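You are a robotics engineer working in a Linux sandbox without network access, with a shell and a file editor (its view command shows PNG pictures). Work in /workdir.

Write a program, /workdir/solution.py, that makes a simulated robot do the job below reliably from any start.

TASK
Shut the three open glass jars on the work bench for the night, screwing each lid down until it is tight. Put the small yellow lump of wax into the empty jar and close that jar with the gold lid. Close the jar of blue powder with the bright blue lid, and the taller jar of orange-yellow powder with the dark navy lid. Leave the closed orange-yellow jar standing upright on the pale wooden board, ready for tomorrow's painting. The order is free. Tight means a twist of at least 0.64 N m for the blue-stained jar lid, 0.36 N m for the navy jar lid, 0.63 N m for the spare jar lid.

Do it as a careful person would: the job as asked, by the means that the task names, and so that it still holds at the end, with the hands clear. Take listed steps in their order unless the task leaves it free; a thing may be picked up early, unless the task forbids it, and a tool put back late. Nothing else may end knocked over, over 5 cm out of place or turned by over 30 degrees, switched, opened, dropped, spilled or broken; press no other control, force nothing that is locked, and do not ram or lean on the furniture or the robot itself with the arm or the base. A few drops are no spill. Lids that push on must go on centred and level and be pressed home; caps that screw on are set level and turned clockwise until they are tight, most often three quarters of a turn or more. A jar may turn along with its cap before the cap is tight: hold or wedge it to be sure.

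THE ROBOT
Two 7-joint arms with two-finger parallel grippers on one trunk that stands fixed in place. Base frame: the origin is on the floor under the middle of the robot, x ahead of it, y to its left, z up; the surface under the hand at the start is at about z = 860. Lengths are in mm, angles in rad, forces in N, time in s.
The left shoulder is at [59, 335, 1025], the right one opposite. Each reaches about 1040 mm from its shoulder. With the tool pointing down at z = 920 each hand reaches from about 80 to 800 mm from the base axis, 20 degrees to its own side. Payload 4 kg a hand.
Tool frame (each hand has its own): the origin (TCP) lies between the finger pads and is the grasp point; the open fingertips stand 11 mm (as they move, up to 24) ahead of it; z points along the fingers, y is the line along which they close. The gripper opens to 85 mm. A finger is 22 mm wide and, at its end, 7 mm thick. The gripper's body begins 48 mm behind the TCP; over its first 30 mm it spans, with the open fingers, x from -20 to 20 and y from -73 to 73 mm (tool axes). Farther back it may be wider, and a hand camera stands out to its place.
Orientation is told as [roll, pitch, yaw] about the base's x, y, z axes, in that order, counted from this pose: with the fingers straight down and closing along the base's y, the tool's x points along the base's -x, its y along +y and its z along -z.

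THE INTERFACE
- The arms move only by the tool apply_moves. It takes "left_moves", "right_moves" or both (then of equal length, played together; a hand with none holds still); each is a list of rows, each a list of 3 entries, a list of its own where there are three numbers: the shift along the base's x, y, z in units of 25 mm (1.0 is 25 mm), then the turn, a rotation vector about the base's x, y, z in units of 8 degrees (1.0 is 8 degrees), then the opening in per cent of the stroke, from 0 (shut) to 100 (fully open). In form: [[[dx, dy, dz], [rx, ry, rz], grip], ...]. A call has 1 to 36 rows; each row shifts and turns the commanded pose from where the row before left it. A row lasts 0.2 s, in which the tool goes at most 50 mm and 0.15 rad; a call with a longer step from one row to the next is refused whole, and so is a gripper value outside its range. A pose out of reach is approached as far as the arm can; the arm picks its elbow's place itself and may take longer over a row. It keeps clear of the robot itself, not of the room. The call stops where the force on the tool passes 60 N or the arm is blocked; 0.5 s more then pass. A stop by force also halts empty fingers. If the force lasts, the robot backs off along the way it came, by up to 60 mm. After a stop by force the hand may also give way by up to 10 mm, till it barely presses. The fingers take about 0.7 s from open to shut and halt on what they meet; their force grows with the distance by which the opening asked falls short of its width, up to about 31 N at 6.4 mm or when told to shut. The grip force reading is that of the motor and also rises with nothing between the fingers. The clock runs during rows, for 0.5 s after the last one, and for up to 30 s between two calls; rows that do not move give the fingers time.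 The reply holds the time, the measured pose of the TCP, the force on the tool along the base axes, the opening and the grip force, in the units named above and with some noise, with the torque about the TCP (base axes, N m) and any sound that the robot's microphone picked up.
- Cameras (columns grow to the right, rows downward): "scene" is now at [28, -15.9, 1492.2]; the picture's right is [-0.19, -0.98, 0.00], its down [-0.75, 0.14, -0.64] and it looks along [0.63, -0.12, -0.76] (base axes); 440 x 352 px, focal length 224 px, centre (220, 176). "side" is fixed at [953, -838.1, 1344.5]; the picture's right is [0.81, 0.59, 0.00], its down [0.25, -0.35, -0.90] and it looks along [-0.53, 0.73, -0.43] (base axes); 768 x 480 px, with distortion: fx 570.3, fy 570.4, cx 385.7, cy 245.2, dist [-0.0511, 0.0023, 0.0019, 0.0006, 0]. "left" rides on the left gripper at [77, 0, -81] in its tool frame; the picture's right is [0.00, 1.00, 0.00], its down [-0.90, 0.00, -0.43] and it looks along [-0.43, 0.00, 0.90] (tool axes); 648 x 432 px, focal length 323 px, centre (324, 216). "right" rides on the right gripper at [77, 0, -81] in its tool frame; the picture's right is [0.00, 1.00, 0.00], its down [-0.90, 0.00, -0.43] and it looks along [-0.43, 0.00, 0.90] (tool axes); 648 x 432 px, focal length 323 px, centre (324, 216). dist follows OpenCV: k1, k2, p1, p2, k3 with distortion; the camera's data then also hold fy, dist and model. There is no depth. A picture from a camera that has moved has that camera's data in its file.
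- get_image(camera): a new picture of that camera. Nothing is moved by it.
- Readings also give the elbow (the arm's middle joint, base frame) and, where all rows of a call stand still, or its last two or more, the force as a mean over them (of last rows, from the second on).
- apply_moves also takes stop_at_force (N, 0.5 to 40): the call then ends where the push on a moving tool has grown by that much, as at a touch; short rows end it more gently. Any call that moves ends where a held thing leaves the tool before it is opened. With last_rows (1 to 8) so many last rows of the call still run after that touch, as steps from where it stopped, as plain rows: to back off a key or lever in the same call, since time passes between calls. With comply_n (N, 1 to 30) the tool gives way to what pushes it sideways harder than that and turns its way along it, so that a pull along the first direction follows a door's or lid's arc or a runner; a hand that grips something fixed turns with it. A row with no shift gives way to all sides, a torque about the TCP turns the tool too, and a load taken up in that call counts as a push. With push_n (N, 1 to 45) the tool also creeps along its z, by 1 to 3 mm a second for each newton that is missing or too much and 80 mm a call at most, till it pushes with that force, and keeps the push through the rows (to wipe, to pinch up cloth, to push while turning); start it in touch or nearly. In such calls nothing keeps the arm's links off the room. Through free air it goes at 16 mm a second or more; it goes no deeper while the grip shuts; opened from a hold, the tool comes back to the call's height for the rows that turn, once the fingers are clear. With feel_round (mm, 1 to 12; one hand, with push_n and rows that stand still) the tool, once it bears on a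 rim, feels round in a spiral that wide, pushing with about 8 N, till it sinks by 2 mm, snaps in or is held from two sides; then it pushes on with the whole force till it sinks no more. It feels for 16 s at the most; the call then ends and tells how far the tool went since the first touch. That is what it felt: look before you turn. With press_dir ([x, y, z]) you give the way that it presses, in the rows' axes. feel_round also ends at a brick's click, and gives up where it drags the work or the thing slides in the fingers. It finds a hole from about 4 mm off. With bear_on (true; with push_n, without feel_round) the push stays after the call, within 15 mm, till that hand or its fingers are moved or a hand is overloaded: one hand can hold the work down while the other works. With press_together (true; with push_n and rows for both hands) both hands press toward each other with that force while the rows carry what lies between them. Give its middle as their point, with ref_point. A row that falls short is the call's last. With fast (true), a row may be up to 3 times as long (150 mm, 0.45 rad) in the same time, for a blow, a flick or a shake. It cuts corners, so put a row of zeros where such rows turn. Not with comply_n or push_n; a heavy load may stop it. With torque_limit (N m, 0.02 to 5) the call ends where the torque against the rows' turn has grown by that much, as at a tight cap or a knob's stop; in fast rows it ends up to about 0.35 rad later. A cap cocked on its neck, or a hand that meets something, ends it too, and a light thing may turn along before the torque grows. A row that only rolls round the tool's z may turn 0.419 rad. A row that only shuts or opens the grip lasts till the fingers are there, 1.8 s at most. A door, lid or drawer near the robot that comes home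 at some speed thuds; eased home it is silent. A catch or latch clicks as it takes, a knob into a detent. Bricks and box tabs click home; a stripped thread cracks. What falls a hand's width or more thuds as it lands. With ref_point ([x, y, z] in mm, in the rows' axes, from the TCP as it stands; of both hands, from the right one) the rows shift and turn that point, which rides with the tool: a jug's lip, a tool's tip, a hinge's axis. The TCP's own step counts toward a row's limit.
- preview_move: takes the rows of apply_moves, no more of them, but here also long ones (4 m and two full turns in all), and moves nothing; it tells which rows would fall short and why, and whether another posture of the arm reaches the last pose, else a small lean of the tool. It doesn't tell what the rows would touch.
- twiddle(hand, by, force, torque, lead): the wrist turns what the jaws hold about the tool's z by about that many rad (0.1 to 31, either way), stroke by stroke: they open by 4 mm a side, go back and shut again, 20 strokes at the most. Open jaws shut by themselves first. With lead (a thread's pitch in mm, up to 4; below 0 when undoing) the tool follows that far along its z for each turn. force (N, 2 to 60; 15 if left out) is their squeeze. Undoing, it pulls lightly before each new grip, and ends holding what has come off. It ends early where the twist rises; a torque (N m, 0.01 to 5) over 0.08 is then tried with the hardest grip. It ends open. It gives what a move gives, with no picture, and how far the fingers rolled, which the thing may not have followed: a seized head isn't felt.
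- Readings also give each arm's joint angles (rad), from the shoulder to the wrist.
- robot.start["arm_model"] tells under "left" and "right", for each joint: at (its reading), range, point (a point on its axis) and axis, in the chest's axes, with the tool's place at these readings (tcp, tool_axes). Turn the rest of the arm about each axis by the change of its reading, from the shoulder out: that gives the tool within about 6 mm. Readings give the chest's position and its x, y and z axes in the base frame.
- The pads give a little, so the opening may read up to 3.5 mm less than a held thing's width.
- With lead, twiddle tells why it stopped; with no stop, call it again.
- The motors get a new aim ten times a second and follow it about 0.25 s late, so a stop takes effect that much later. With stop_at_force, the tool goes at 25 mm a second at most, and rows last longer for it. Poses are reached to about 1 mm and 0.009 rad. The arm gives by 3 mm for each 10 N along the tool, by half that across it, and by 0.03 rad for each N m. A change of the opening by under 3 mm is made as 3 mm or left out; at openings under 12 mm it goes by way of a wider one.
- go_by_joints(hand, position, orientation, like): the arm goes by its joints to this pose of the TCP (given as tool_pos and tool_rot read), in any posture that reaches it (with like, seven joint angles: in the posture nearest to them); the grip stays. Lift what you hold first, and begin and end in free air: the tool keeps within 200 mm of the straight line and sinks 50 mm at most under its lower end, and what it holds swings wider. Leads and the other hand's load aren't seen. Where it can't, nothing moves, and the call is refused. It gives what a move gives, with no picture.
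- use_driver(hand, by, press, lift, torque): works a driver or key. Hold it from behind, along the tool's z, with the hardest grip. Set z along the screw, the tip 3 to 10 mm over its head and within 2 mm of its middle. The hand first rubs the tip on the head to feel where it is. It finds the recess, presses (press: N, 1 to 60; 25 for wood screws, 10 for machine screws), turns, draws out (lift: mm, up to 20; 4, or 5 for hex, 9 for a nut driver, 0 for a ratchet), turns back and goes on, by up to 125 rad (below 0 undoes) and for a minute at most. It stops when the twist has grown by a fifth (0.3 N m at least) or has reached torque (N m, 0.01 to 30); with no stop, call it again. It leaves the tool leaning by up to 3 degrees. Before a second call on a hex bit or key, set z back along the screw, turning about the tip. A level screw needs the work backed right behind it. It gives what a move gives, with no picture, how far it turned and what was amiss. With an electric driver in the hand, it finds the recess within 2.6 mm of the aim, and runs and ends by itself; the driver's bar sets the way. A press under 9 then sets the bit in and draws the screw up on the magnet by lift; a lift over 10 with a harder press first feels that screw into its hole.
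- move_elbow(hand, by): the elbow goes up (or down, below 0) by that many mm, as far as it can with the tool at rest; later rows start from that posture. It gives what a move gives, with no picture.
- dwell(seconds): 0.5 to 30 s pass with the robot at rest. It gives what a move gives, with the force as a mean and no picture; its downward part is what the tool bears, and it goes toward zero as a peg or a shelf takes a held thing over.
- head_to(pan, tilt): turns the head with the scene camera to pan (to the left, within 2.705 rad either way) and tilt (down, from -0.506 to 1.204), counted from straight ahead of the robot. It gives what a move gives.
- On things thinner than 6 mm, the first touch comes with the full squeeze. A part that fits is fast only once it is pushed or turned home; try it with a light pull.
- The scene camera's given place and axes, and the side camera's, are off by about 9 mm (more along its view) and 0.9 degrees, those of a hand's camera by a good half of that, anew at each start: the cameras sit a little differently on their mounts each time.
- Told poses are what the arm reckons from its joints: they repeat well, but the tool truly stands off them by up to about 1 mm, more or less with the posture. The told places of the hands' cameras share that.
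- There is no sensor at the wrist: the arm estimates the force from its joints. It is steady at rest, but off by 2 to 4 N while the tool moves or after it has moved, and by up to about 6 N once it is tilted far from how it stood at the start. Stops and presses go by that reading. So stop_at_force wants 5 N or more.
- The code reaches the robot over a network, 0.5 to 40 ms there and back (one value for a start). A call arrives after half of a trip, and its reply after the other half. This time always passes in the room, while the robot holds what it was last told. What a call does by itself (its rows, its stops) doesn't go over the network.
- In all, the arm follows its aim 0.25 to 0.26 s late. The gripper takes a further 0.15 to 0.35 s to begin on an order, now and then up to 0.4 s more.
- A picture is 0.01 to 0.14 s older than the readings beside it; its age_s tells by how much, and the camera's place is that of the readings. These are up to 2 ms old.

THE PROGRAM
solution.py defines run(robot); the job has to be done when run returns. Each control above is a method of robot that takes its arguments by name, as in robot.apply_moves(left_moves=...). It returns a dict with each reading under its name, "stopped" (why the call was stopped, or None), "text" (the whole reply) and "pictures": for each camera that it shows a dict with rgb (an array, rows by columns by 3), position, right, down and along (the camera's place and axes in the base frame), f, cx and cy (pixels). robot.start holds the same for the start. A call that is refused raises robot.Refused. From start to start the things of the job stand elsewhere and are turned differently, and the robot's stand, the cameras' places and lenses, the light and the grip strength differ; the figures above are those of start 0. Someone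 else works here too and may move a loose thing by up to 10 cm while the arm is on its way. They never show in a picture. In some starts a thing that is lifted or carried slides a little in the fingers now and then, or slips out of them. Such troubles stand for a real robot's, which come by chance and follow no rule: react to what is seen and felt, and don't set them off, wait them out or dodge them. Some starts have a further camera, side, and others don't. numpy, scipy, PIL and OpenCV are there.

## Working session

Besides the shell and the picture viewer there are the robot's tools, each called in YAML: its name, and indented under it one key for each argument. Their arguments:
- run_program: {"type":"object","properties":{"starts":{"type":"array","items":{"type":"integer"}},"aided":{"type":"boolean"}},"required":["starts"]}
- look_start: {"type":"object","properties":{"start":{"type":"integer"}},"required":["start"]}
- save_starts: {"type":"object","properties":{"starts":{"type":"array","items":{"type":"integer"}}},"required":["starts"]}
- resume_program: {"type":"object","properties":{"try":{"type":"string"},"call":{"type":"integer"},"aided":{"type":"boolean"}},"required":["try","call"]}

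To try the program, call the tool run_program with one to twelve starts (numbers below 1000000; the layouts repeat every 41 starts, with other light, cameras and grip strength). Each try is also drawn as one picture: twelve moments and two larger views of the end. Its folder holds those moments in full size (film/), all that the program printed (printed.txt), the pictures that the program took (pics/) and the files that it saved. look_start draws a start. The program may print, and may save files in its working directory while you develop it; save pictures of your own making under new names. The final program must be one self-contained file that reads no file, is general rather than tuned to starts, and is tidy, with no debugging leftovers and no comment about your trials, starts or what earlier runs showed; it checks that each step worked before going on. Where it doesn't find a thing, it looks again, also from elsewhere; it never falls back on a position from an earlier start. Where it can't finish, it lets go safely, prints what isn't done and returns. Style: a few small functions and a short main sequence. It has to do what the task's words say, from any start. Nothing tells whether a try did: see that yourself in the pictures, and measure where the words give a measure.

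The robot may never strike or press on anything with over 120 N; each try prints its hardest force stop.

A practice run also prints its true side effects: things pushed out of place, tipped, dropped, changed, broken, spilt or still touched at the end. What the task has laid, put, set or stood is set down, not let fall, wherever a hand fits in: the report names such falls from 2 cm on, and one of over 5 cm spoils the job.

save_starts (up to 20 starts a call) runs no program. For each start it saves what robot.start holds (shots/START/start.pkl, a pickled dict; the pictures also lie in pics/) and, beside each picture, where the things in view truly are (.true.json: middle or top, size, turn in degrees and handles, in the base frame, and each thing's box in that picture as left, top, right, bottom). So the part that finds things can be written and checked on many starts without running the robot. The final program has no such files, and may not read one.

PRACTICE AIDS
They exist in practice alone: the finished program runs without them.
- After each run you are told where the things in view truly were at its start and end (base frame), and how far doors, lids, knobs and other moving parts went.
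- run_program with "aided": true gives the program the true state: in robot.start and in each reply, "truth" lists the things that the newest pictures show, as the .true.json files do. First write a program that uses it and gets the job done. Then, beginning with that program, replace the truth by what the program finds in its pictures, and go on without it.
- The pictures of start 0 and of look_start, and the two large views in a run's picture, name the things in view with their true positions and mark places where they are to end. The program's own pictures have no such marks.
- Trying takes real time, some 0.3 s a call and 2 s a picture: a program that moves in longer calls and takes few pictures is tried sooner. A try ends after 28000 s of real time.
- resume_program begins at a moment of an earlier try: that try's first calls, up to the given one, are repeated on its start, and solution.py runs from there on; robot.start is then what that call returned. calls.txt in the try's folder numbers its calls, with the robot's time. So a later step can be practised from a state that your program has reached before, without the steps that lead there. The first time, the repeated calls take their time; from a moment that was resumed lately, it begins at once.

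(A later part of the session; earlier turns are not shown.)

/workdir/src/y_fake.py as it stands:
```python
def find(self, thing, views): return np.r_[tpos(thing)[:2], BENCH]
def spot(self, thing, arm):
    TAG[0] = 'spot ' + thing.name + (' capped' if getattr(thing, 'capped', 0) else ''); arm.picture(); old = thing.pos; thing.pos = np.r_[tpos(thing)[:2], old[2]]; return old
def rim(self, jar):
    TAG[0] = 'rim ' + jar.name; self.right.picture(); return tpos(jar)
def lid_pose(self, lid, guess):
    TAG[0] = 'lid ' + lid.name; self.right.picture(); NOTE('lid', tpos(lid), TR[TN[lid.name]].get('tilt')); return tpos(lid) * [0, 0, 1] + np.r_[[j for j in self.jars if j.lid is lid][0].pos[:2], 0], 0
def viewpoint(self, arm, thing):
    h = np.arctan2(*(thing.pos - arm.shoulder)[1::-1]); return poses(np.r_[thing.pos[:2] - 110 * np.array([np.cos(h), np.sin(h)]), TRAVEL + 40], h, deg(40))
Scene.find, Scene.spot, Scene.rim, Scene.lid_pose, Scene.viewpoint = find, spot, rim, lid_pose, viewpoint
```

```bash
cd /workdir; ls; cat mk.sh; wc -l src/*; cat src/a_head.py src/b_arm.py
```

```text
__pycache__
base.py
cal.py
dev.py
ds.py
e1.py
e2.py
e3.py
e4.py
e5.py
e6.py
e7.py
e8.py
el.py
ev.py
g.py
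hull.py
lg.sh
m1.py
m2.py
mk.sh
mont.py
pics
pl.py
runs
shots
solution.py
src
src_old1
start0
sub.py
t1.py
tab.py
tw.py
v
#!/bin/bash
cd /workdir/src
case $1 in
 fake) cat a_head.py b_arm.py c_see.py d_plan.py e_job.py z_truth.py y_fake.py > ../solution.py;;
 log) cat a_head.py b_arm.py c_see.py d_plan.py e_job.py z_truth.py x_cmp.py > ../solution.py;;
 final) cat a_head.py b_arm.py c_see.py d_plan.py e_job.py > ../solution.py;;
esac
python -m py_compile ../solution.py && wc -l ../solution.py
   87 src/a_head.py
  173 src/b_arm.py
  204 src/c_see.py
  172 src/d_plan.py
  318 src/e_job.py
   30 src/x_cmp.py
   10 src/y_fake.py
   35 src/z_truth.py
 1029 total
"""Puts the wax into the empty jar, screws the three jars shut and stands the tall one on the board.

The hand cameras survey the bench first. Each jar is then brought to a place that both arms reach,
held by the right hand and closed by the left one, and carried back, or on to the board.
A pose is [x, y, z, heading, tilt]: the fingers close level, and lean by tilt from straight down
toward the heading, which is also the side that the hand's camera is on. Units: mm, rad, N.
"""
import itertools
from contextlib import suppress
from dataclasses import dataclass

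import cv2
import numpy as np
from scipy.ndimage import distance_transform_edt
from scipy.optimize import least_squares
from scipy.spatial.transform import Rotation

BENCH = 860.0
TRAVEL = BENCH + 210                      # the tool's height between tasks
NEAR = 70.0                               # height over a grasp from which the last look is taken
OPEN = 85.0
UPPER_ARM, FOREARM, HAND = 421.0, 314.0, 310.0
REACH = 708.0                             # from shoulder to wrist, with the elbow still bent
LID_GRASP, LID_SEAT = 19.5, 4.7           # a lid's lower edge lies this far under the tool, and under the rim
MAP_CORNER, MAP_SIZE = np.array([100.0, -800.0]), np.array([1100, 1500])
MAP_CELL = np.array([4.0, 4.0, 8.0])
deg = np.radians
HEADINGS = deg(np.arange(-140, 141, 10))
HOLD_HEADINGS, HOLD_TILT = deg(np.arange(15, 91, 7.5)), deg(77)
STROKE = 0.8                              # the turning hand swings this far to either side
STILL = np.zeros(3)

# Viewpoints of the left hand (x, y, height, heading and tilt in degrees); the first is its rest.
STATIONS = [(370, 400, 340, -10, 28), (540, 380, 310, -5, 50), (660, 300, 290, -75, 55),
            (740, 120, 280, -10, 40), (580, 90, 300, 35, 45), (430, 120, 310, -85, 45),
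            (400, 200, 250, 70, 15)]

# Colours as ranges of hue, saturation and brightness, the bench being white.
GOLD = (38, 0.38, 0.3), (56, 1, 2)
WAX_YELLOW = (42, 0.24, 0.3), (62, 1, 2)
ORANGE = (24, 0.55, 0.3), (40, 1, 2)
BLUE = (222, 0.45, 0.5), (252, 1, 2)
NAVY = (215, 0.28, 0.08), (255, 1, 0.58)
WOOD = (20, 0.11, 0.8), (64, 0.5, 2)
GREY = (0, 0, 0.3), (360, 0.15, 0.9)


class Failed(Exception):
    """A step did not work out."""


class Moved(Failed):
    """A thing was found in another place."""


@dataclass(eq=False)
class Thing:
    name: str
    radius: float
    height: float
    colour: tuple
    pos: np.ndarray = None                # the middle of its foot

    def outline(self):
        """Points round its foot, waist and top, from the middle of its foot."""
        return np.vstack([circle(self.radius, z, 12) for z in np.linspace(0, self.height, 3)])


@dataclass(eq=False)
class Jar(Thing):
    lid: Thing = None
    filled: float = 0.0                   # height of the powder
    tight: float = 0.0                    # twist that the lid needs, N m
    capped: bool = False
    home: np.ndarray = None               # where it was first taken from


def circle(radius, z, count):
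    angles = np.linspace(0, 2 * np.pi, count, endpoint=False)
    return np.c_[radius * np.cos(angles), radius * np.sin(angles), np.full(count, z)]


def distance(a, b):
    """Distance as seen from above."""
    return np.linalg.norm(np.asarray(a)[..., :2] - np.asarray(b)[..., :2], axis=-1)


# ---------------------------------------------------------------- poses and arms

def poses(pos, heading, tilt):
    pos = np.asarray(pos, float)
    return np.stack(np.broadcast_arrays(*np.moveaxis(pos, -1, 0), heading, tilt), -1)


def shifted(pose, x=0.0, y=0.0, z=0.0, heading=0.0):
    return pose + np.stack(np.broadcast_arrays(x, y, z, heading, 0), -1)


def euler(order, *angles):
    angles = np.stack(np.broadcast_arrays(*angles), -1)
    return Rotation.from_euler(order, angles.reshape(-1, 3)).as_matrix().reshape(*angles.shape, 3)


def tool_axes(pose):
    return euler('ZYZ', pose[..., 3], np.pi - pose[..., 4], np.pi)


def drawn_back(pose, back, rise):
    return shifted(pose, -back * np.cos(pose[..., 3]), -back * np.sin(pose[..., 3]), rise)


def way(start, end, count=6):
    return np.linspace(start, end, count, axis=-2)


def jar_grasp(jar, pos, heading, tilt):
    """The pose that takes a jar standing at pos just below its shoulder."""
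    pose = poses(pos, heading, tilt)
    lean = np.sin(pose[..., 4])
    pose[..., 2] += jar.height - 32 - 7 * lean
    pose[..., :3] -= (8 - 4 * lean)[..., None] * tool_axes(pose)[..., 2]
    return pose


def hand_spheres(pose, gap):
    """Middles and radii of spheres that enclose the hand, its camera and the wrist."""
    pairs = [(0, gap / 2 + 3, 6, 11), (0, gap / 2 + 6, -14, 12), (0, gap / 2 + 10, -42, 21),
             (0, 50, -72, 23), (0, 18, -72, 25), (57, 22, -148, 30)]
    single = [(79, 0, -95, 22), (-40, 0, -99, 22), (0, 0, -115, 39), (0, 0, -155, 41)]
    single += [(0, 0, z, 48) for z in (-200, -250, -300)]
    spheres = np.vstack([pairs, np.multiply(pairs, [1, -1, 1, 1]), single])
    return pose[..., None, :3] + spheres[:, :3] @ tool_axes(pose).swapaxes(-1, -2), spheres[:, 3]


class Arm:
    """One arm with its gripper and camera. Both arms share the newest readings."""

    def __init__(self, robot, side, readings):
        self.robot, self.side, self.readings = robot, side, readings
        self.sign = 1 if side == 'left' else -1
        self.shoulder = np.add(readings['chest position'], [60, 333 * self.sign, 0])
        self.stations = np.array([[x, y * self.sign, BENCH + z, deg(heading) * self.sign, deg(tilt)]
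                                  for x, y, z, heading, tilt in STATIONS])
        self.mount = np.zeros(6)          # how the camera sits off its told place
        self.opening = OPEN
        self.load = self.taken_at = self.width = None

    def call(self, control, **arguments):
        reply = getattr(self.robot, control)(**arguments)
        self.readings.update(reply)
        return reply

    def read(self, name):
        return np.array(self.readings[f'{self.side}_{name}'])

    def axes(self):
        return Rotation.from_euler('xyz', self.read('tool_rot')).as_matrix() * [-1, 1, -1]

    def pose(self):
        _, closing, along = self.axes().T
        heading = np.arctan2(closing[0], -closing[1])
        ahead = along[0] * np.cos(heading) + along[1] * np.sin(heading)
        return poses(self.read('tool_pos'), heading, np.arctan2(ahead, -along[2]))

    def wrist(self, pose):
        return pose[..., :3] - HAND * tool_axes(pose)[..., 2] - self.shoulder

    def in_reach(self, pose):
        """The pose, drawn in toward the shoulder where the arm would be stretched."""
        x, y, z = np.moveaxis(self.wrist(pose), -1, 0)
        excess = np.maximum(1 - np.sqrt(np.maximum(REACH ** 2 - z ** 2, 0)) / np.hypot(x, y), 0)
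        return shifted(pose, -excess * x, -excess * y)

    def above(self, pose, rise=None):
        """The pose, at travelling height or higher by rise, from which the hand approaches this one."""
        rise = np.maximum(TRAVEL - pose[..., 2], 0) if rise is None else rise
        return self.in_reach(drawn_back(pose, rise * np.tan(0.4 * pose[..., 4]), rise))

    def way_down(self, pose):
        near = self.above(pose, NEAR)
        return np.concatenate([way(self.above(pose), near, 3), way(near, pose, 4)], -2)

    def joints(self, pose):
        """Joint angles for these poses, with the elbow up."""
        wrist = self.wrist(pose)
        reach, bearing = np.linalg.norm(wrist, axis=-1), np.arctan2(wrist[..., 1], wrist[..., 0])
        elbow = np.arccos(np.clip((reach ** 2 - UPPER_ARM ** 2 - FOREARM ** 2) / (2 * UPPER_ARM * FOREARM), -1, 1))
        lift = np.arccos(wrist[..., 2] / reach) - np.arctan2(FOREARM * np.sin(elbow), UPPER_ARM + FOREARM * np.cos(elbow))
        hand = euler('YZY', -lift - elbow, pose[..., 3] - bearing, np.pi - pose[..., 4])
        way_round = np.where(hand[..., 0, 2] < 0, -1, 1)
        twist = np.arctan2(way_round * hand[..., 1, 2], way_round * hand[..., 0, 2])
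        bend = way_round * np.arccos(np.clip(hand[..., 2, 2], -1, 1))
        roll = np.arctan2(way_round * hand[..., 2, 1], -way_round * hand[..., 2, 0])
        return np.stack([-self.sign * bearing, lift, 0 * lift, elbow, self.sign * twist, bend, self.sign * roll], -1)

    def strain(self, path):
        """How awkward these paths are for the arm; infinite where it cannot follow them."""
        angles = np.abs(self.joints(path))
        spare = np.stack([1.6 - angles[..., 0], angles[..., 3] - 0.42, 2.42 - angles[..., 3],
                          1.98 - angles[..., 5], 2.9 - angles[..., 6]]).min((0, -1))
        wrist_askew = (np.sin(angles[..., 4]) ** 2 * np.exp(-angles[..., 5] / 0.5)).max(-1)
        return np.where(spare > 0, 0.5 * np.exp(-np.abs(spare) / 0.15) + 0.5 * wrist_askew, np.inf)

    def play(self, rows, **options):
        """Plays rows of (shift in mm, rotation vector); tells why it stopped early, if it did."""
        rows = [[list(np.divide(shift, 25)), list(np.divide(turn, deg(8))), 100 * self.opening / OPEN]
                for shift, turn in rows]
        for first in range(0, len(rows), 36):
            stopped = self.call('apply_moves', **{f'{self.side}_moves': rows[first:first + 36]}, **options)['stopped']
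            if stopped:
                return stopped

    def move(self, goal, step=30, **options):
        """Goes straight toward the goal; tells why it stopped early, if it did."""
        start = self.pose()
        change = goal - start
        count = int(max(np.linalg.norm(change[:3]) / step, np.abs(change[3:]).sum() / 0.1)) + 1
        axes = tool_axes(way(start, goal, count + 1))
        axes[0] = self.axes()
        turns = Rotation.from_matrix(axes[1:] @ axes[:-1].swapaxes(1, 2)).as_rotvec()
        return self.play([(change[:3] / count, turn) for turn in turns], **options)

    def reach(self, goal, step=30, **options):
        """Goes straight to the goal, and fails if it does not get there."""
        stopped = self.move(goal, step, **options)
        if stopped or np.linalg.norm(self.pose()[:3] - goal[:3]) > 10:
            raise Failed(f'the {self.side} hand did not get through ({stopped or "out of reach"})')

    def rise(self):
        if self.pose()[2] < TRAVEL - NEAR - 10:
            self.move(self.above(self.pose(), NEAR))
        if self.pose()[2] < TRAVEL - 10:
            self.move(self.above(self.pose()))

    def travel(self, goal):
        """Goes to a pose at travelling height or higher."""
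        self.rise()
        angles = Rotation.from_matrix(tool_axes(goal) * [-1, 1, -1]).as_euler('xyz')
        reply = self.call('go_by_joints', hand=self.side, position=goal[:3].tolist(), orientation=angles.tolist(),
                          like=self.joints(goal).tolist())
        if reply['stopped']:
            raise Failed(f'the {self.side} arm was stopped ({reply["stopped"]})')

    def park(self):
        if np.linalg.norm((self.pose() - self.stations[0]) * [1, 1, 1, 100, 100]) > 20:
            self.travel(self.stations[0])

    def jaws(self, opening):
        """Opens or shuts the fingers and gives the gap that results."""
        self.opening = float(opening)
        self.play([(STILL, STILL)] * 3)
        return self.read('finger_gap')

    def picture(self):
        return self.robot.get_image(camera=self.side)['pictures'][self.side]

    def look(self):
        return View(self.picture(), self.mount)
```

```bash
cd /workdir; cat src/c_see.py src/d_plan.py
```

```text
# ---------------------------------------------------------------- seeing

class Camera:
    def __init__(self, picture, mount):
        told = np.array([picture['right'], picture['down'], picture['along']]).T
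        lens = np.array([[picture['f'], 0, picture['cx'] - 0.5], [0, picture['f'], picture['cy'] - 0.5], [0, 0, 1]])
        self.focal = picture['f']
        self.place = picture['position'] + told @ mount[:3]
        self.matrix = lens @ (told @ Rotation.from_rotvec(mount[3:]).as_matrix()).T

    def project(self, points):
        seen = (points - self.place) @ self.matrix.T
        return seen[..., :2] / seen[..., 2:]

    def cast(self, pixels, z):
        rays = np.c_[pixels, np.ones(len(pixels))] @ np.linalg.inv(self.matrix).T
        return self.place + rays * (z - self.place[2]) / rays[:, 2:]

    def flatten(self, image, corner, size, cell, z):
        """The image as it lies on the level plane at z, indexed by y and x."""
        plane = np.c_[[cell, 0, 0], [0, cell, 0], np.r_[corner, z] - self.place]
        shape = tuple(int(length / cell) for length in size)
        flat = cv2.warpPerspective(image, self.matrix @ plane, shape, flags=cv2.INTER_LINEAR | cv2.WARP_INVERSE_MAP)
        depth = self.matrix[2] @ plane
        flat[np.add.outer(depth[1] * np.arange(shape[1]), depth[0] * np.arange(shape[0])) + depth[2] < 20] = 0
        return flat


class View(Camera):
    """A hand camera's picture, with the bench taken as white."""

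    def __init__(self, picture, mount):
        super().__init__(picture, mount)
        rgb = cv2.GaussianBlur(picture['rgb'].astype('f4'), (0, 0), 0.8)
        sample = rgb[::4, ::4].reshape(-1, 3)
        rgb /= np.median(sample[sample.min(1) > 0.75 * np.percentile(sample.min(1), 90)], 0)
        self.rgb, self.hsv = rgb, cv2.cvtColor(rgb, cv2.COLOR_RGB2HSV)
        self.shade = np.log(rgb.mean(2) + 0.1)
        self.bench = bare_bench(rgb, self.shade)

    def shows(self, colour):
        return cv2.inRange(self.hsv, *colour).astype('f4') / 255


def bare_bench(rgb, shade):
    """The largest pale, even stretch of a picture, with its specks."""
    smooth = cv2.GaussianBlur(shade, (0, 0), 1)
    slope = np.hypot(*np.gradient(smooth))
    pale = ((rgb.min(2) > 0.45) & (np.ptp(rgb, axis=2) < 0.16) & (slope < 0.018)).astype('u1')
    _, labels, stats, _ = cv2.connectedComponentsWithStats(cv2.morphologyEx(pale, cv2.MORPH_OPEN, np.ones((5, 5))), connectivity=4)
    rest = labels != 1 + np.argmax(np.r_[stats[1:, 4], 0])
    _, labels, stats, _ = cv2.connectedComponentsWithStats(rest.astype('u1'))
    return (~rest | (stats[labels, 4] < 60)).astype('u1')


def match_specks(views, cell=1.25, half=14, reach=18):
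    """Pixels in which two views show the same speck of the bench."""
    flats = []
    for view in views:
        specks = view.shade - cv2.GaussianBlur(view.shade, (0, 0), 4)
        bare = view.flatten(view.bench, MAP_CORNER, MAP_SIZE, cell, BENCH)
        bare = cv2.erode(bare, np.ones((2 * (half + reach) + 1,) * 2), borderValue=0)
        flats.append((view.flatten(specks, MAP_CORNER, MAP_SIZE, cell, BENCH), bare))
    for i, j in itertools.combinations(range(len(views)), 2):
        corners = cv2.goodFeaturesToTrack(np.tanh(20 * flats[i][0]), 120, 0.01, 14, mask=flats[i][1] & flats[j][1], blockSize=7)
        found = []
        for corner in [] if corners is None else corners[:, 0]:
            patch = cv2.getRectSubPix(flats[i][0], (2 * half + 1,) * 2, corner)
            area = cv2.getRectSubPix(flats[j][0], (2 * (half + reach) + 1,) * 2, corner)
            likeness, place = peak(cv2.matchTemplate(area, patch, cv2.TM_CCOEFF_NORMED))
            if likeness > 0.6:
                found.append([corner, corner + place - reach])
        if found:
            points = np.insert(MAP_CORNER + cell * np.array(found), 2, BENCH, axis=2)
            yield i, j, views[i].project(points[:, 0]), views[j].project(points[:, 1])


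def peak(score):
    """The highest value of a map and its column and row, to a fraction of a cell."""
    _, best, _, place = cv2.minMaxLoc(score)
    near = cv2.getRectSubPix(score, (3, 3), place)
    lines = np.array([near[1], near[:, 1]])
    return best, place + (lines[:, 2] - lines[:, 0]) / (2 * (2 * best - lines[:, 0] - lines[:, 2]) + 1e-9)


def calibrate(pictures, mount):
    """Finds how a camera sits on its hand: the bench's specks must agree from all sides."""
    scale = np.array([1, 1, 1, 0.002, 0.002, 0.002])

    def misfit(guess):
        cameras = [Camera(picture, guess * scale) for picture in pictures]
        gaps = [(cameras[i].cast(a, BENCH) - cameras[j].cast(b, BENCH))[:, :2].ravel() for i, j, a, b in matches]
        return np.concatenate(gaps + [guess / 20])

    for slack in (3, 0.7):
        matches = list(match_specks([View(picture, mount) for picture in pictures]))
        mount = scale * least_squares(misfit, mount / scale, loss='cauchy', f_scale=slack).x
    return mount


def carve(views):
    """Heights above the bench that nothing exceeds, since the bench was seen past them."""
    solid, heights = True, 0
    for z in np.arange(0, 280, MAP_CELL[2]):
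        solid &= ~np.any([view.flatten(view.bench, MAP_CORNER, MAP_SIZE, MAP_CELL[0], BENCH + z) for view in views], 0)
        heights = heights + MAP_CELL[2] * solid
    beyond_edge = np.maximum.accumulate(heights == 0, axis=1)
    return (heights * beyond_edge).T, beyond_edge.T


def seen_from_all(views, flats, area, z):
    """The mean of the views' flattened images, each place counted only where it is in the picture."""
    count = sum(view.flatten(np.ones_like(view.shade), *area, z) for view in views)
    return sum(flats) / np.maximum(count, min(len(views), 2))


def offsets(radius, cell):
    steps = cell * np.arange(-int(radius / cell) - 1, int(radius / cell) + 2)
    return steps + 1j * steps[:, None]


def colour_score(views, area, colour, z, radius, margin=0):
    """For each place: how much of a level disc there has the colour, less how much of its margin."""
    flat = seen_from_all(views, [view.flatten(view.shows(colour), *area, z) for view in views], area, z)
    span = np.abs(offsets(radius + margin, area[2]))
    disc, around = span <= radius, (span > radius) & (span <= radius + margin)
    return cv2.filter2D(flat, -1, disc / disc.sum() - around / max(around.sum(), 1))


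def circle_score(views, area, z, radius):
    """For each place: how well edges run along a level circle about it."""
    cell, edges = area[2], []
    for view in views:
        pixel = np.linalg.norm(view.place - np.r_[area[0] + area[1] / 2, z]) / view.focal
        dy, dx = np.gradient(view.flatten(view.shade, *area, z), cell / max(pixel, cell))
        edges.append((dx + 1j * dy) ** 2 / (dx ** 2 + dy ** 2 + 0.02 ** 2))
    flat, span = seen_from_all(views, edges, area, z), offsets(radius + 3, cell)
    ring = np.exp(-((np.abs(span) - radius) / max(0.7, cell)) ** 2)
    ring = ring / ring.sum() * np.exp(2j * np.angle(span))
    return cv2.filter2D(flat.real.astype('f4'), -1, ring.real) + cv2.filter2D(flat.imag.astype('f4'), -1, ring.imag)


def likeness(thing, views, area, foot):
    """For each place of the area (corner, size, cell): how well the thing fits there, from 0 to 1."""
    if not isinstance(thing, Jar):
        return colour_score(views, area, thing.colour, foot + thing.height / 2, thing.radius, 6 + thing.radius ** 2 / 150)
    top = foot + thing.height
    if thing.capped:
        return likeness(thing.lid, views, area, top - 7)
    neck = thing.lid.radius - 3.7
    rims = [circle_score(views, area, top - 1, neck), circle_score(views, area, top - 14.5, neck - 3.7)]
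    inside = colour_score(views, area, thing.colour, foot + thing.filled, 22)
    return np.sqrt(np.maximum(rims[0], 0) * np.maximum(rims[1], 0)) * (0.5 + np.minimum(2 * inside, 1))


def locate(thing, views, middle, reach, cell, others=()):
    """The best place for the thing within reach of the middle, and how well it fits there."""
    half = np.add(reach, thing.radius + 60) * np.ones(2)
    area = middle[:2] - half, 2 * half, cell
    score = likeness(thing, views, area, middle[2])
    places = area[0] + cell * np.stack(np.indices(score.shape)[::-1], -1)
    allowed = (np.abs(places - middle[:2]) <= reach).all(-1)
    for other in others:
        allowed &= distance(places, other.pos) > 0.8 * (thing.radius + other.radius)
    if thing.pos is not None:
        score = score * np.where(distance(places, thing.pos) < 10, 1, 0.85)
    best, place = peak(np.where(allowed, score, 0).astype('f4'))
    return np.r_[area[0] + cell * place, middle[2]], best


def edge_offsets(image, pixels, outward, reach):
    """How far outward of each pixel the image drops most, and whether it drops clearly."""
    steps = np.arange(-reach, reach + 1)
    rays = (pixels[:, None] + steps[:, None] * outward[:, None]).astype('f4')
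    drop = cv2.filter2D(cv2.remap(image, rays, None, cv2.INTER_LINEAR), -1,
                        np.array([[1, 2, 1, 0, -1, -2, -1]]) / 4, borderType=cv2.BORDER_REPLICATE)
    near = np.abs(steps - steps[drop.argmax(1), None]) < 3
    crest = near * np.maximum(drop - 0.7 * drop.max(1, keepdims=True), 1e-6)
    return crest @ steps / crest.sum(1), drop.max(1) > 0.2


def lid_outline(lid, view, guess):
    """From a close view: the middle of a lid's lower edge, its lean, and how much of its outline fits."""
    profile = (0.3, 0.1), (0.3, 7.5), (1.1, 9.3), (2.8, 9.9)
    shape = np.vstack([circle(lid.radius - inset, z, 180) for inset, z in profile])
    outward = circle(1, 0, 60)[:, :2]
    own = np.median(cv2.getRectSubPix(view.rgb, (30, 30), view.project(guess + [0, 0, lid.height])), (0, 1))
    tint = np.clip(view.rgb @ (own - own.mean()) / (3 * own.var() + 1e-3), 0, 1).astype('f4')

    def outline(fit):
        pixels = view.project(guess + fit[:3] + Rotation.from_rotvec([*deg(fit[3:]), 0]).apply(shape))
        return pixels[np.argmax(pixels @ outward.T, 0)]

    def misfit(fit):
        return np.r_[clear * (((outline(fit) - edge) * outward).sum(1) - offset), 0.07 * fit]

    fit = np.zeros(5)
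    for reach, loss in ((40, 'soft_l1'), (15, 'cauchy'), (8, 'cauchy')):
        edge = outline(fit)
        offset, clear = edge_offsets(tint, edge, outward, reach)
        fit = least_squares(misfit, fit, loss=loss, f_scale=1.5).x
    return guess + fit[:3], deg(fit[3:]), np.mean(clear & (np.abs(misfit(fit)[:len(outward)]) < 2.5))


# ---------------------------------------------------------------- the bench, and ways across it

class Scene:
    """The arms, the things of the job and a map of everything else."""

    def __init__(self, robot):
        readings = dict(robot.start)
        self.arms = self.left, self.right = [Arm(robot, side, readings) for side in ('left', 'right')]
        self.wax = Thing('wax', 8.5, 10, WAX_YELLOW)
        self.board = Thing('board', 86, 18, WOOD)
        self.jars = self.tall, self.blue, self.empty = (
            Jar('orange-yellow jar', 33.5, 116, ORANGE, lid=Thing('navy lid', 32, 10, NAVY), filled=80, tight=0.36),
            Jar('blue jar', 33.5, 86, BLUE, lid=Thing('bright blue lid', 31, 10, BLUE), filled=35, tight=0.64),
            Jar('empty jar', 33.5, 86, GREY, lid=Thing('gold lid', 31, 10, GOLD), tight=0.63))
        self.loose = [self.board, *self.jars, *(jar.lid for jar in self.jars), self.wax]
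        self.swings = itertools.cycle([0, 0.3, -0.3])
        self.room = self.on_bench = None

    def other(self, arm):
        return self.right if arm is self.left else self.left

    def survey(self):
        """Looks the bench over, each time from other angles, finds the things and maps the rest."""
        views, swing = [], next(self.swings)
        self.right.park()
        for arm in self.arms:
            pictures = []
            for station in shifted(arm.stations, heading=swing):
                with suppress(arm.robot.Refused):
                    arm.travel(station)
                pictures.append(arm.picture())
            arm.park()
            arm.mount = calibrate(pictures, arm.mount)
            views += [View(picture, arm.mount) for picture in pictures]
        heights, self.on_bench = carve(views)
        cells = MAP_CORNER + MAP_CELL[:2] * np.stack(np.indices(heights.shape), -1)
        for count, thing in enumerate(self.loose):
            thing.pos = self.find(thing, views, self.loose[:count])
            if thing.pos is not None:
                heights[distance(cells, thing.pos) < thing.radius + 12] = 0
        free = heights[..., None] <= np.arange(0, 280, MAP_CELL[2])
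        self.room = distance_transform_edt(free, sampling=MAP_CELL).astype('f4') - MAP_CELL[0] / 2

    def beside(self, thing, others):
        """Those of the others that cannot stand in one place with the thing."""
        return [other for other in others if other is not thing and other.pos is not None
                and self.board not in (thing, other) and {thing, other} != {self.wax, self.empty}]

    def find(self, thing, views, found):
        """Where on the whole bench a thing stands, if it is seen."""
        middle = np.r_[MAP_CORNER + MAP_SIZE / 2, BENCH if thing.pos is None else thing.pos[2]]
        pos, fit = locate(thing, views, middle, MAP_SIZE / 2 - 100, 1.5, self.beside(thing, found))
        return pos if fit > 0.35 else None

    def spot(self, thing, arm, least=0.45):
        """Looks for a thing from where the hand is; gives how far off its noted place it stood."""
        pos, fit = locate(thing, [arm.look()], thing.pos, 130, 1, self.beside(thing, self.loose))
        if fit < least:
            raise Failed(f'the {thing.name} is not to be seen')
        shift, thing.pos = pos - thing.pos, pos
        return shift

    def see_lid(self, lid, guess):
        """Notes where the holding hand sees a lid over its jar, and gives the lid's lean."""
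        middle, lean, agree = lid_outline(lid, self.right.look(), guess)
        if agree < 0.55:
            raise Failed(f'the {lid.name} is not over its jar')
        lid.pos = middle
        return lean

    def rim(self, jar):
        """Where exactly the held jar stands, as the holding hand sees it."""
        pos, fit = locate(jar, [self.right.look()], jar.pos, 12, 0.25)
        if fit < 0.45 or distance(pos, jar.pos) > 7:
            raise Failed(f'the {jar.name} is not held squarely')
        return pos

    def clearance(self, points, radii, ignore=(), other=None):
        """The least room between these spheres and the clutter, the things and the other hand."""
        cell = np.rint((points - np.r_[MAP_CORNER, BENCH + MAP_CELL[2] / 2]) / MAP_CELL).astype(int)
        room = self.room[tuple(np.moveaxis(np.clip(cell, 0, np.array(self.room.shape) - 1), -1, 0))]
        for thing in self.loose:
            if thing not in ignore and thing.pos is not None:
                beside, over = distance(points, thing.pos) - thing.radius, points[..., 2] - thing.pos[2] - thing.height
                room = np.minimum(room, np.hypot(np.maximum(beside, 0), np.maximum(over, 0)))
        if other is not None:
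            for middle, radius in zip(*hand_spheres(other.pose() if other.load else other.stations[0], OPEN)):
                room = np.minimum(room, np.linalg.norm(points - middle, axis=-1) - radius)
        return (room - radii).min(-1)

    def cost(self, arm, path, gap, ignore=(), load=None):
        """How tight and awkward these paths of a hand are; load: points carried along with the tool."""
        room = self.clearance(*hand_spheres(path, gap), ignore, self.other(arm))
        if load is not None:
            room = np.minimum(room, self.clearance(path[..., None, :3] + load, 1, ignore, self.other(arm)))
        risk = np.exp(-room / 10)
        return 2 * risk.max(-1) + risk.mean(-1) + arm.strain(path)

    def approach_cost(self, arm, pose, gap, *ignore):
        return self.cost(arm, arm.way_down(pose), gap, ignore)

    def plan_view(self, arm, thing):
        """A pose from which the hand's camera has the thing in the middle of its picture."""
        views = drawn_back(poses(thing.pos, HEADINGS, deg(40)), 105, TRAVEL - BENCH + 40)
        return views[cheapest(self.cost(arm, views[:, None], OPEN) + 0.1 * np.abs(HEADINGS), f'see the {thing.name}')]

    def plan_carry(self, jar, goal):
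        """The arm and grasp that serve best both where a jar stands and where it is to go."""
        heading, tilt = (grid.ravel() for grid in np.meshgrid(HEADINGS, deg([0, 15, 30, 42, 54, 65, 74])))
        grasps = [jar_grasp(jar, pos, heading, tilt) for pos in (jar.pos, goal)]
        costs = [sum(self.approach_cost(arm, grasp, OPEN, jar) for grasp in grasps) + 0.3 * tilt for arm in self.arms]
        side, best = cheapest(np.array(costs), f'take the {jar.name}')
        return self.arms[side], grasps[0][best]

    def plan_wax(self):
        """The arm that is to move the wax, with its poses at the wax and in the jar's mouth."""
        heading, tilt = (grid.ravel() for grid in np.meshgrid(HEADINGS, deg([0, 15])))
        picks = drawn_back(poses(self.wax.pos, heading, tilt), 20 * np.sin(tilt), 29)
        drops = poses(self.empty.pos + [0, 0, self.empty.height - 9], HEADINGS, 0)
        costs = [(self.approach_cost(arm, picks, 30, self.wax) + 4 * tilt)[:, None] + 0.2 * np.abs(heading[:, None] - HEADINGS)
                 + self.approach_cost(arm, drops, 20, self.empty) for arm in self.arms]
        side, pick, drop = cheapest(np.array(costs), 'take the wax')
        return self.arms[side], picks[pick], drops[drop]

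    def plan_route(self, arm, goal, *ignore):
        """Poses that bring the hand's load to just over the goal, low but clear of everything."""
        start, routes = arm.pose(), []
        aside = np.cross(goal[:3] - start[:3], [0, 0, 1]) / max(distance(start, goal), 1)
        for lift, share, detour in itertools.product((25, 40, 60, 100, 145), (0.15, 0.5, 0.85), range(-150, 151, 50)):
            route = np.array([start, shifted(start + share * (goal - start), *aside * detour), goal])
            route[:, 2] = start[2] + lift
            route[1:, 2] = max(start[2] + lift, goal[2] + 25)
            routes.append(arm.in_reach(route))
        routes = np.array(routes)
        path = way(routes[:, :2], routes[:, 1:], 20).reshape(len(routes), -1, 5)
        load = arm.load.outline() + arm.load.pos - start[:3]
        effort = path[..., 2].mean(1) / 120 + distance(routes[:, :2], routes[:, 1:]).sum(1) / 400
        costs = self.cost(arm, path, arm.read('finger_gap'), (arm.load, *ignore), load) + effort - effort.min()
        return routes[cheapest(costs, f'carry the {arm.load.name}')]

    def closing_cost(self, jar, spot, heading):
        """How well a jar at spot can be held from this heading and closed from above."""
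        hold, turn = jar_grasp(jar, spot, heading, HOLD_TILT), poses(spot + [0, 0, jar.height + 6], heading, 0)
        turning = np.concatenate([way(shifted(turn, heading=STROKE), shifted(turn, heading=-STROKE), 5),
                                  way(turn, shifted(turn, z=40), 2)], -2)
        middles, radii = hand_spheres(hold, OPEN)
        lid_covered = 0 if jar.capped else np.exp(-((distance(middles, jar.lid.pos) - radii).min(-1) - 70) / 15)
        near_trunk = np.exp(-(middles[..., 0].min(-1) - 170) / 30)
        return (self.approach_cost(self.right, hold, OPEN, jar) + lid_covered + near_trunk
                + self.cost(self.left, turning, OPEN, [jar, jar.lid]))

    def plan_spot(self, jar):
        """Where to close a jar: where it stands, or else on a free part of the bench nearby."""
        grid = itertools.product(range(340, 681, 20), range(90, 291, 20), [BENCH])
        spots = np.array([jar.pos, *grid])
        costs = self.closing_cost(jar, spots[:, None], HOLD_HEADINGS).min(1)
        room = self.clearance(spots[:, None] + jar.outline(), 1, [jar])
        on_bench = self.on_bench[tuple(((spots[:, :2] - [90, 0] - MAP_CORNER) / MAP_CELL[:2]).astype(int).T)]
        moving = 0.8 + distance(spots, jar.pos) / 600 + 3 * np.exp(-room / 12) + np.where(on_bench, 0, np.inf)
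        costs[1:] += moving[1:]
        if jar is self.empty and self.wax in self.loose:
            farthest = [np.maximum(distance(spots, arm.shoulder), distance(self.wax.pos, arm.shoulder) - 70) for arm in self.arms]
            costs += np.exp((np.min(farthest, 0) - 630) / 10)
        return spots[cheapest(costs, f'close the {jar.name}')]


def cheapest(costs, purpose):
    if not costs.min() < 12:
        raise Failed(f'there is no room to {purpose}')
    return np.unravel_index(np.argmin(costs), costs.shape)
```

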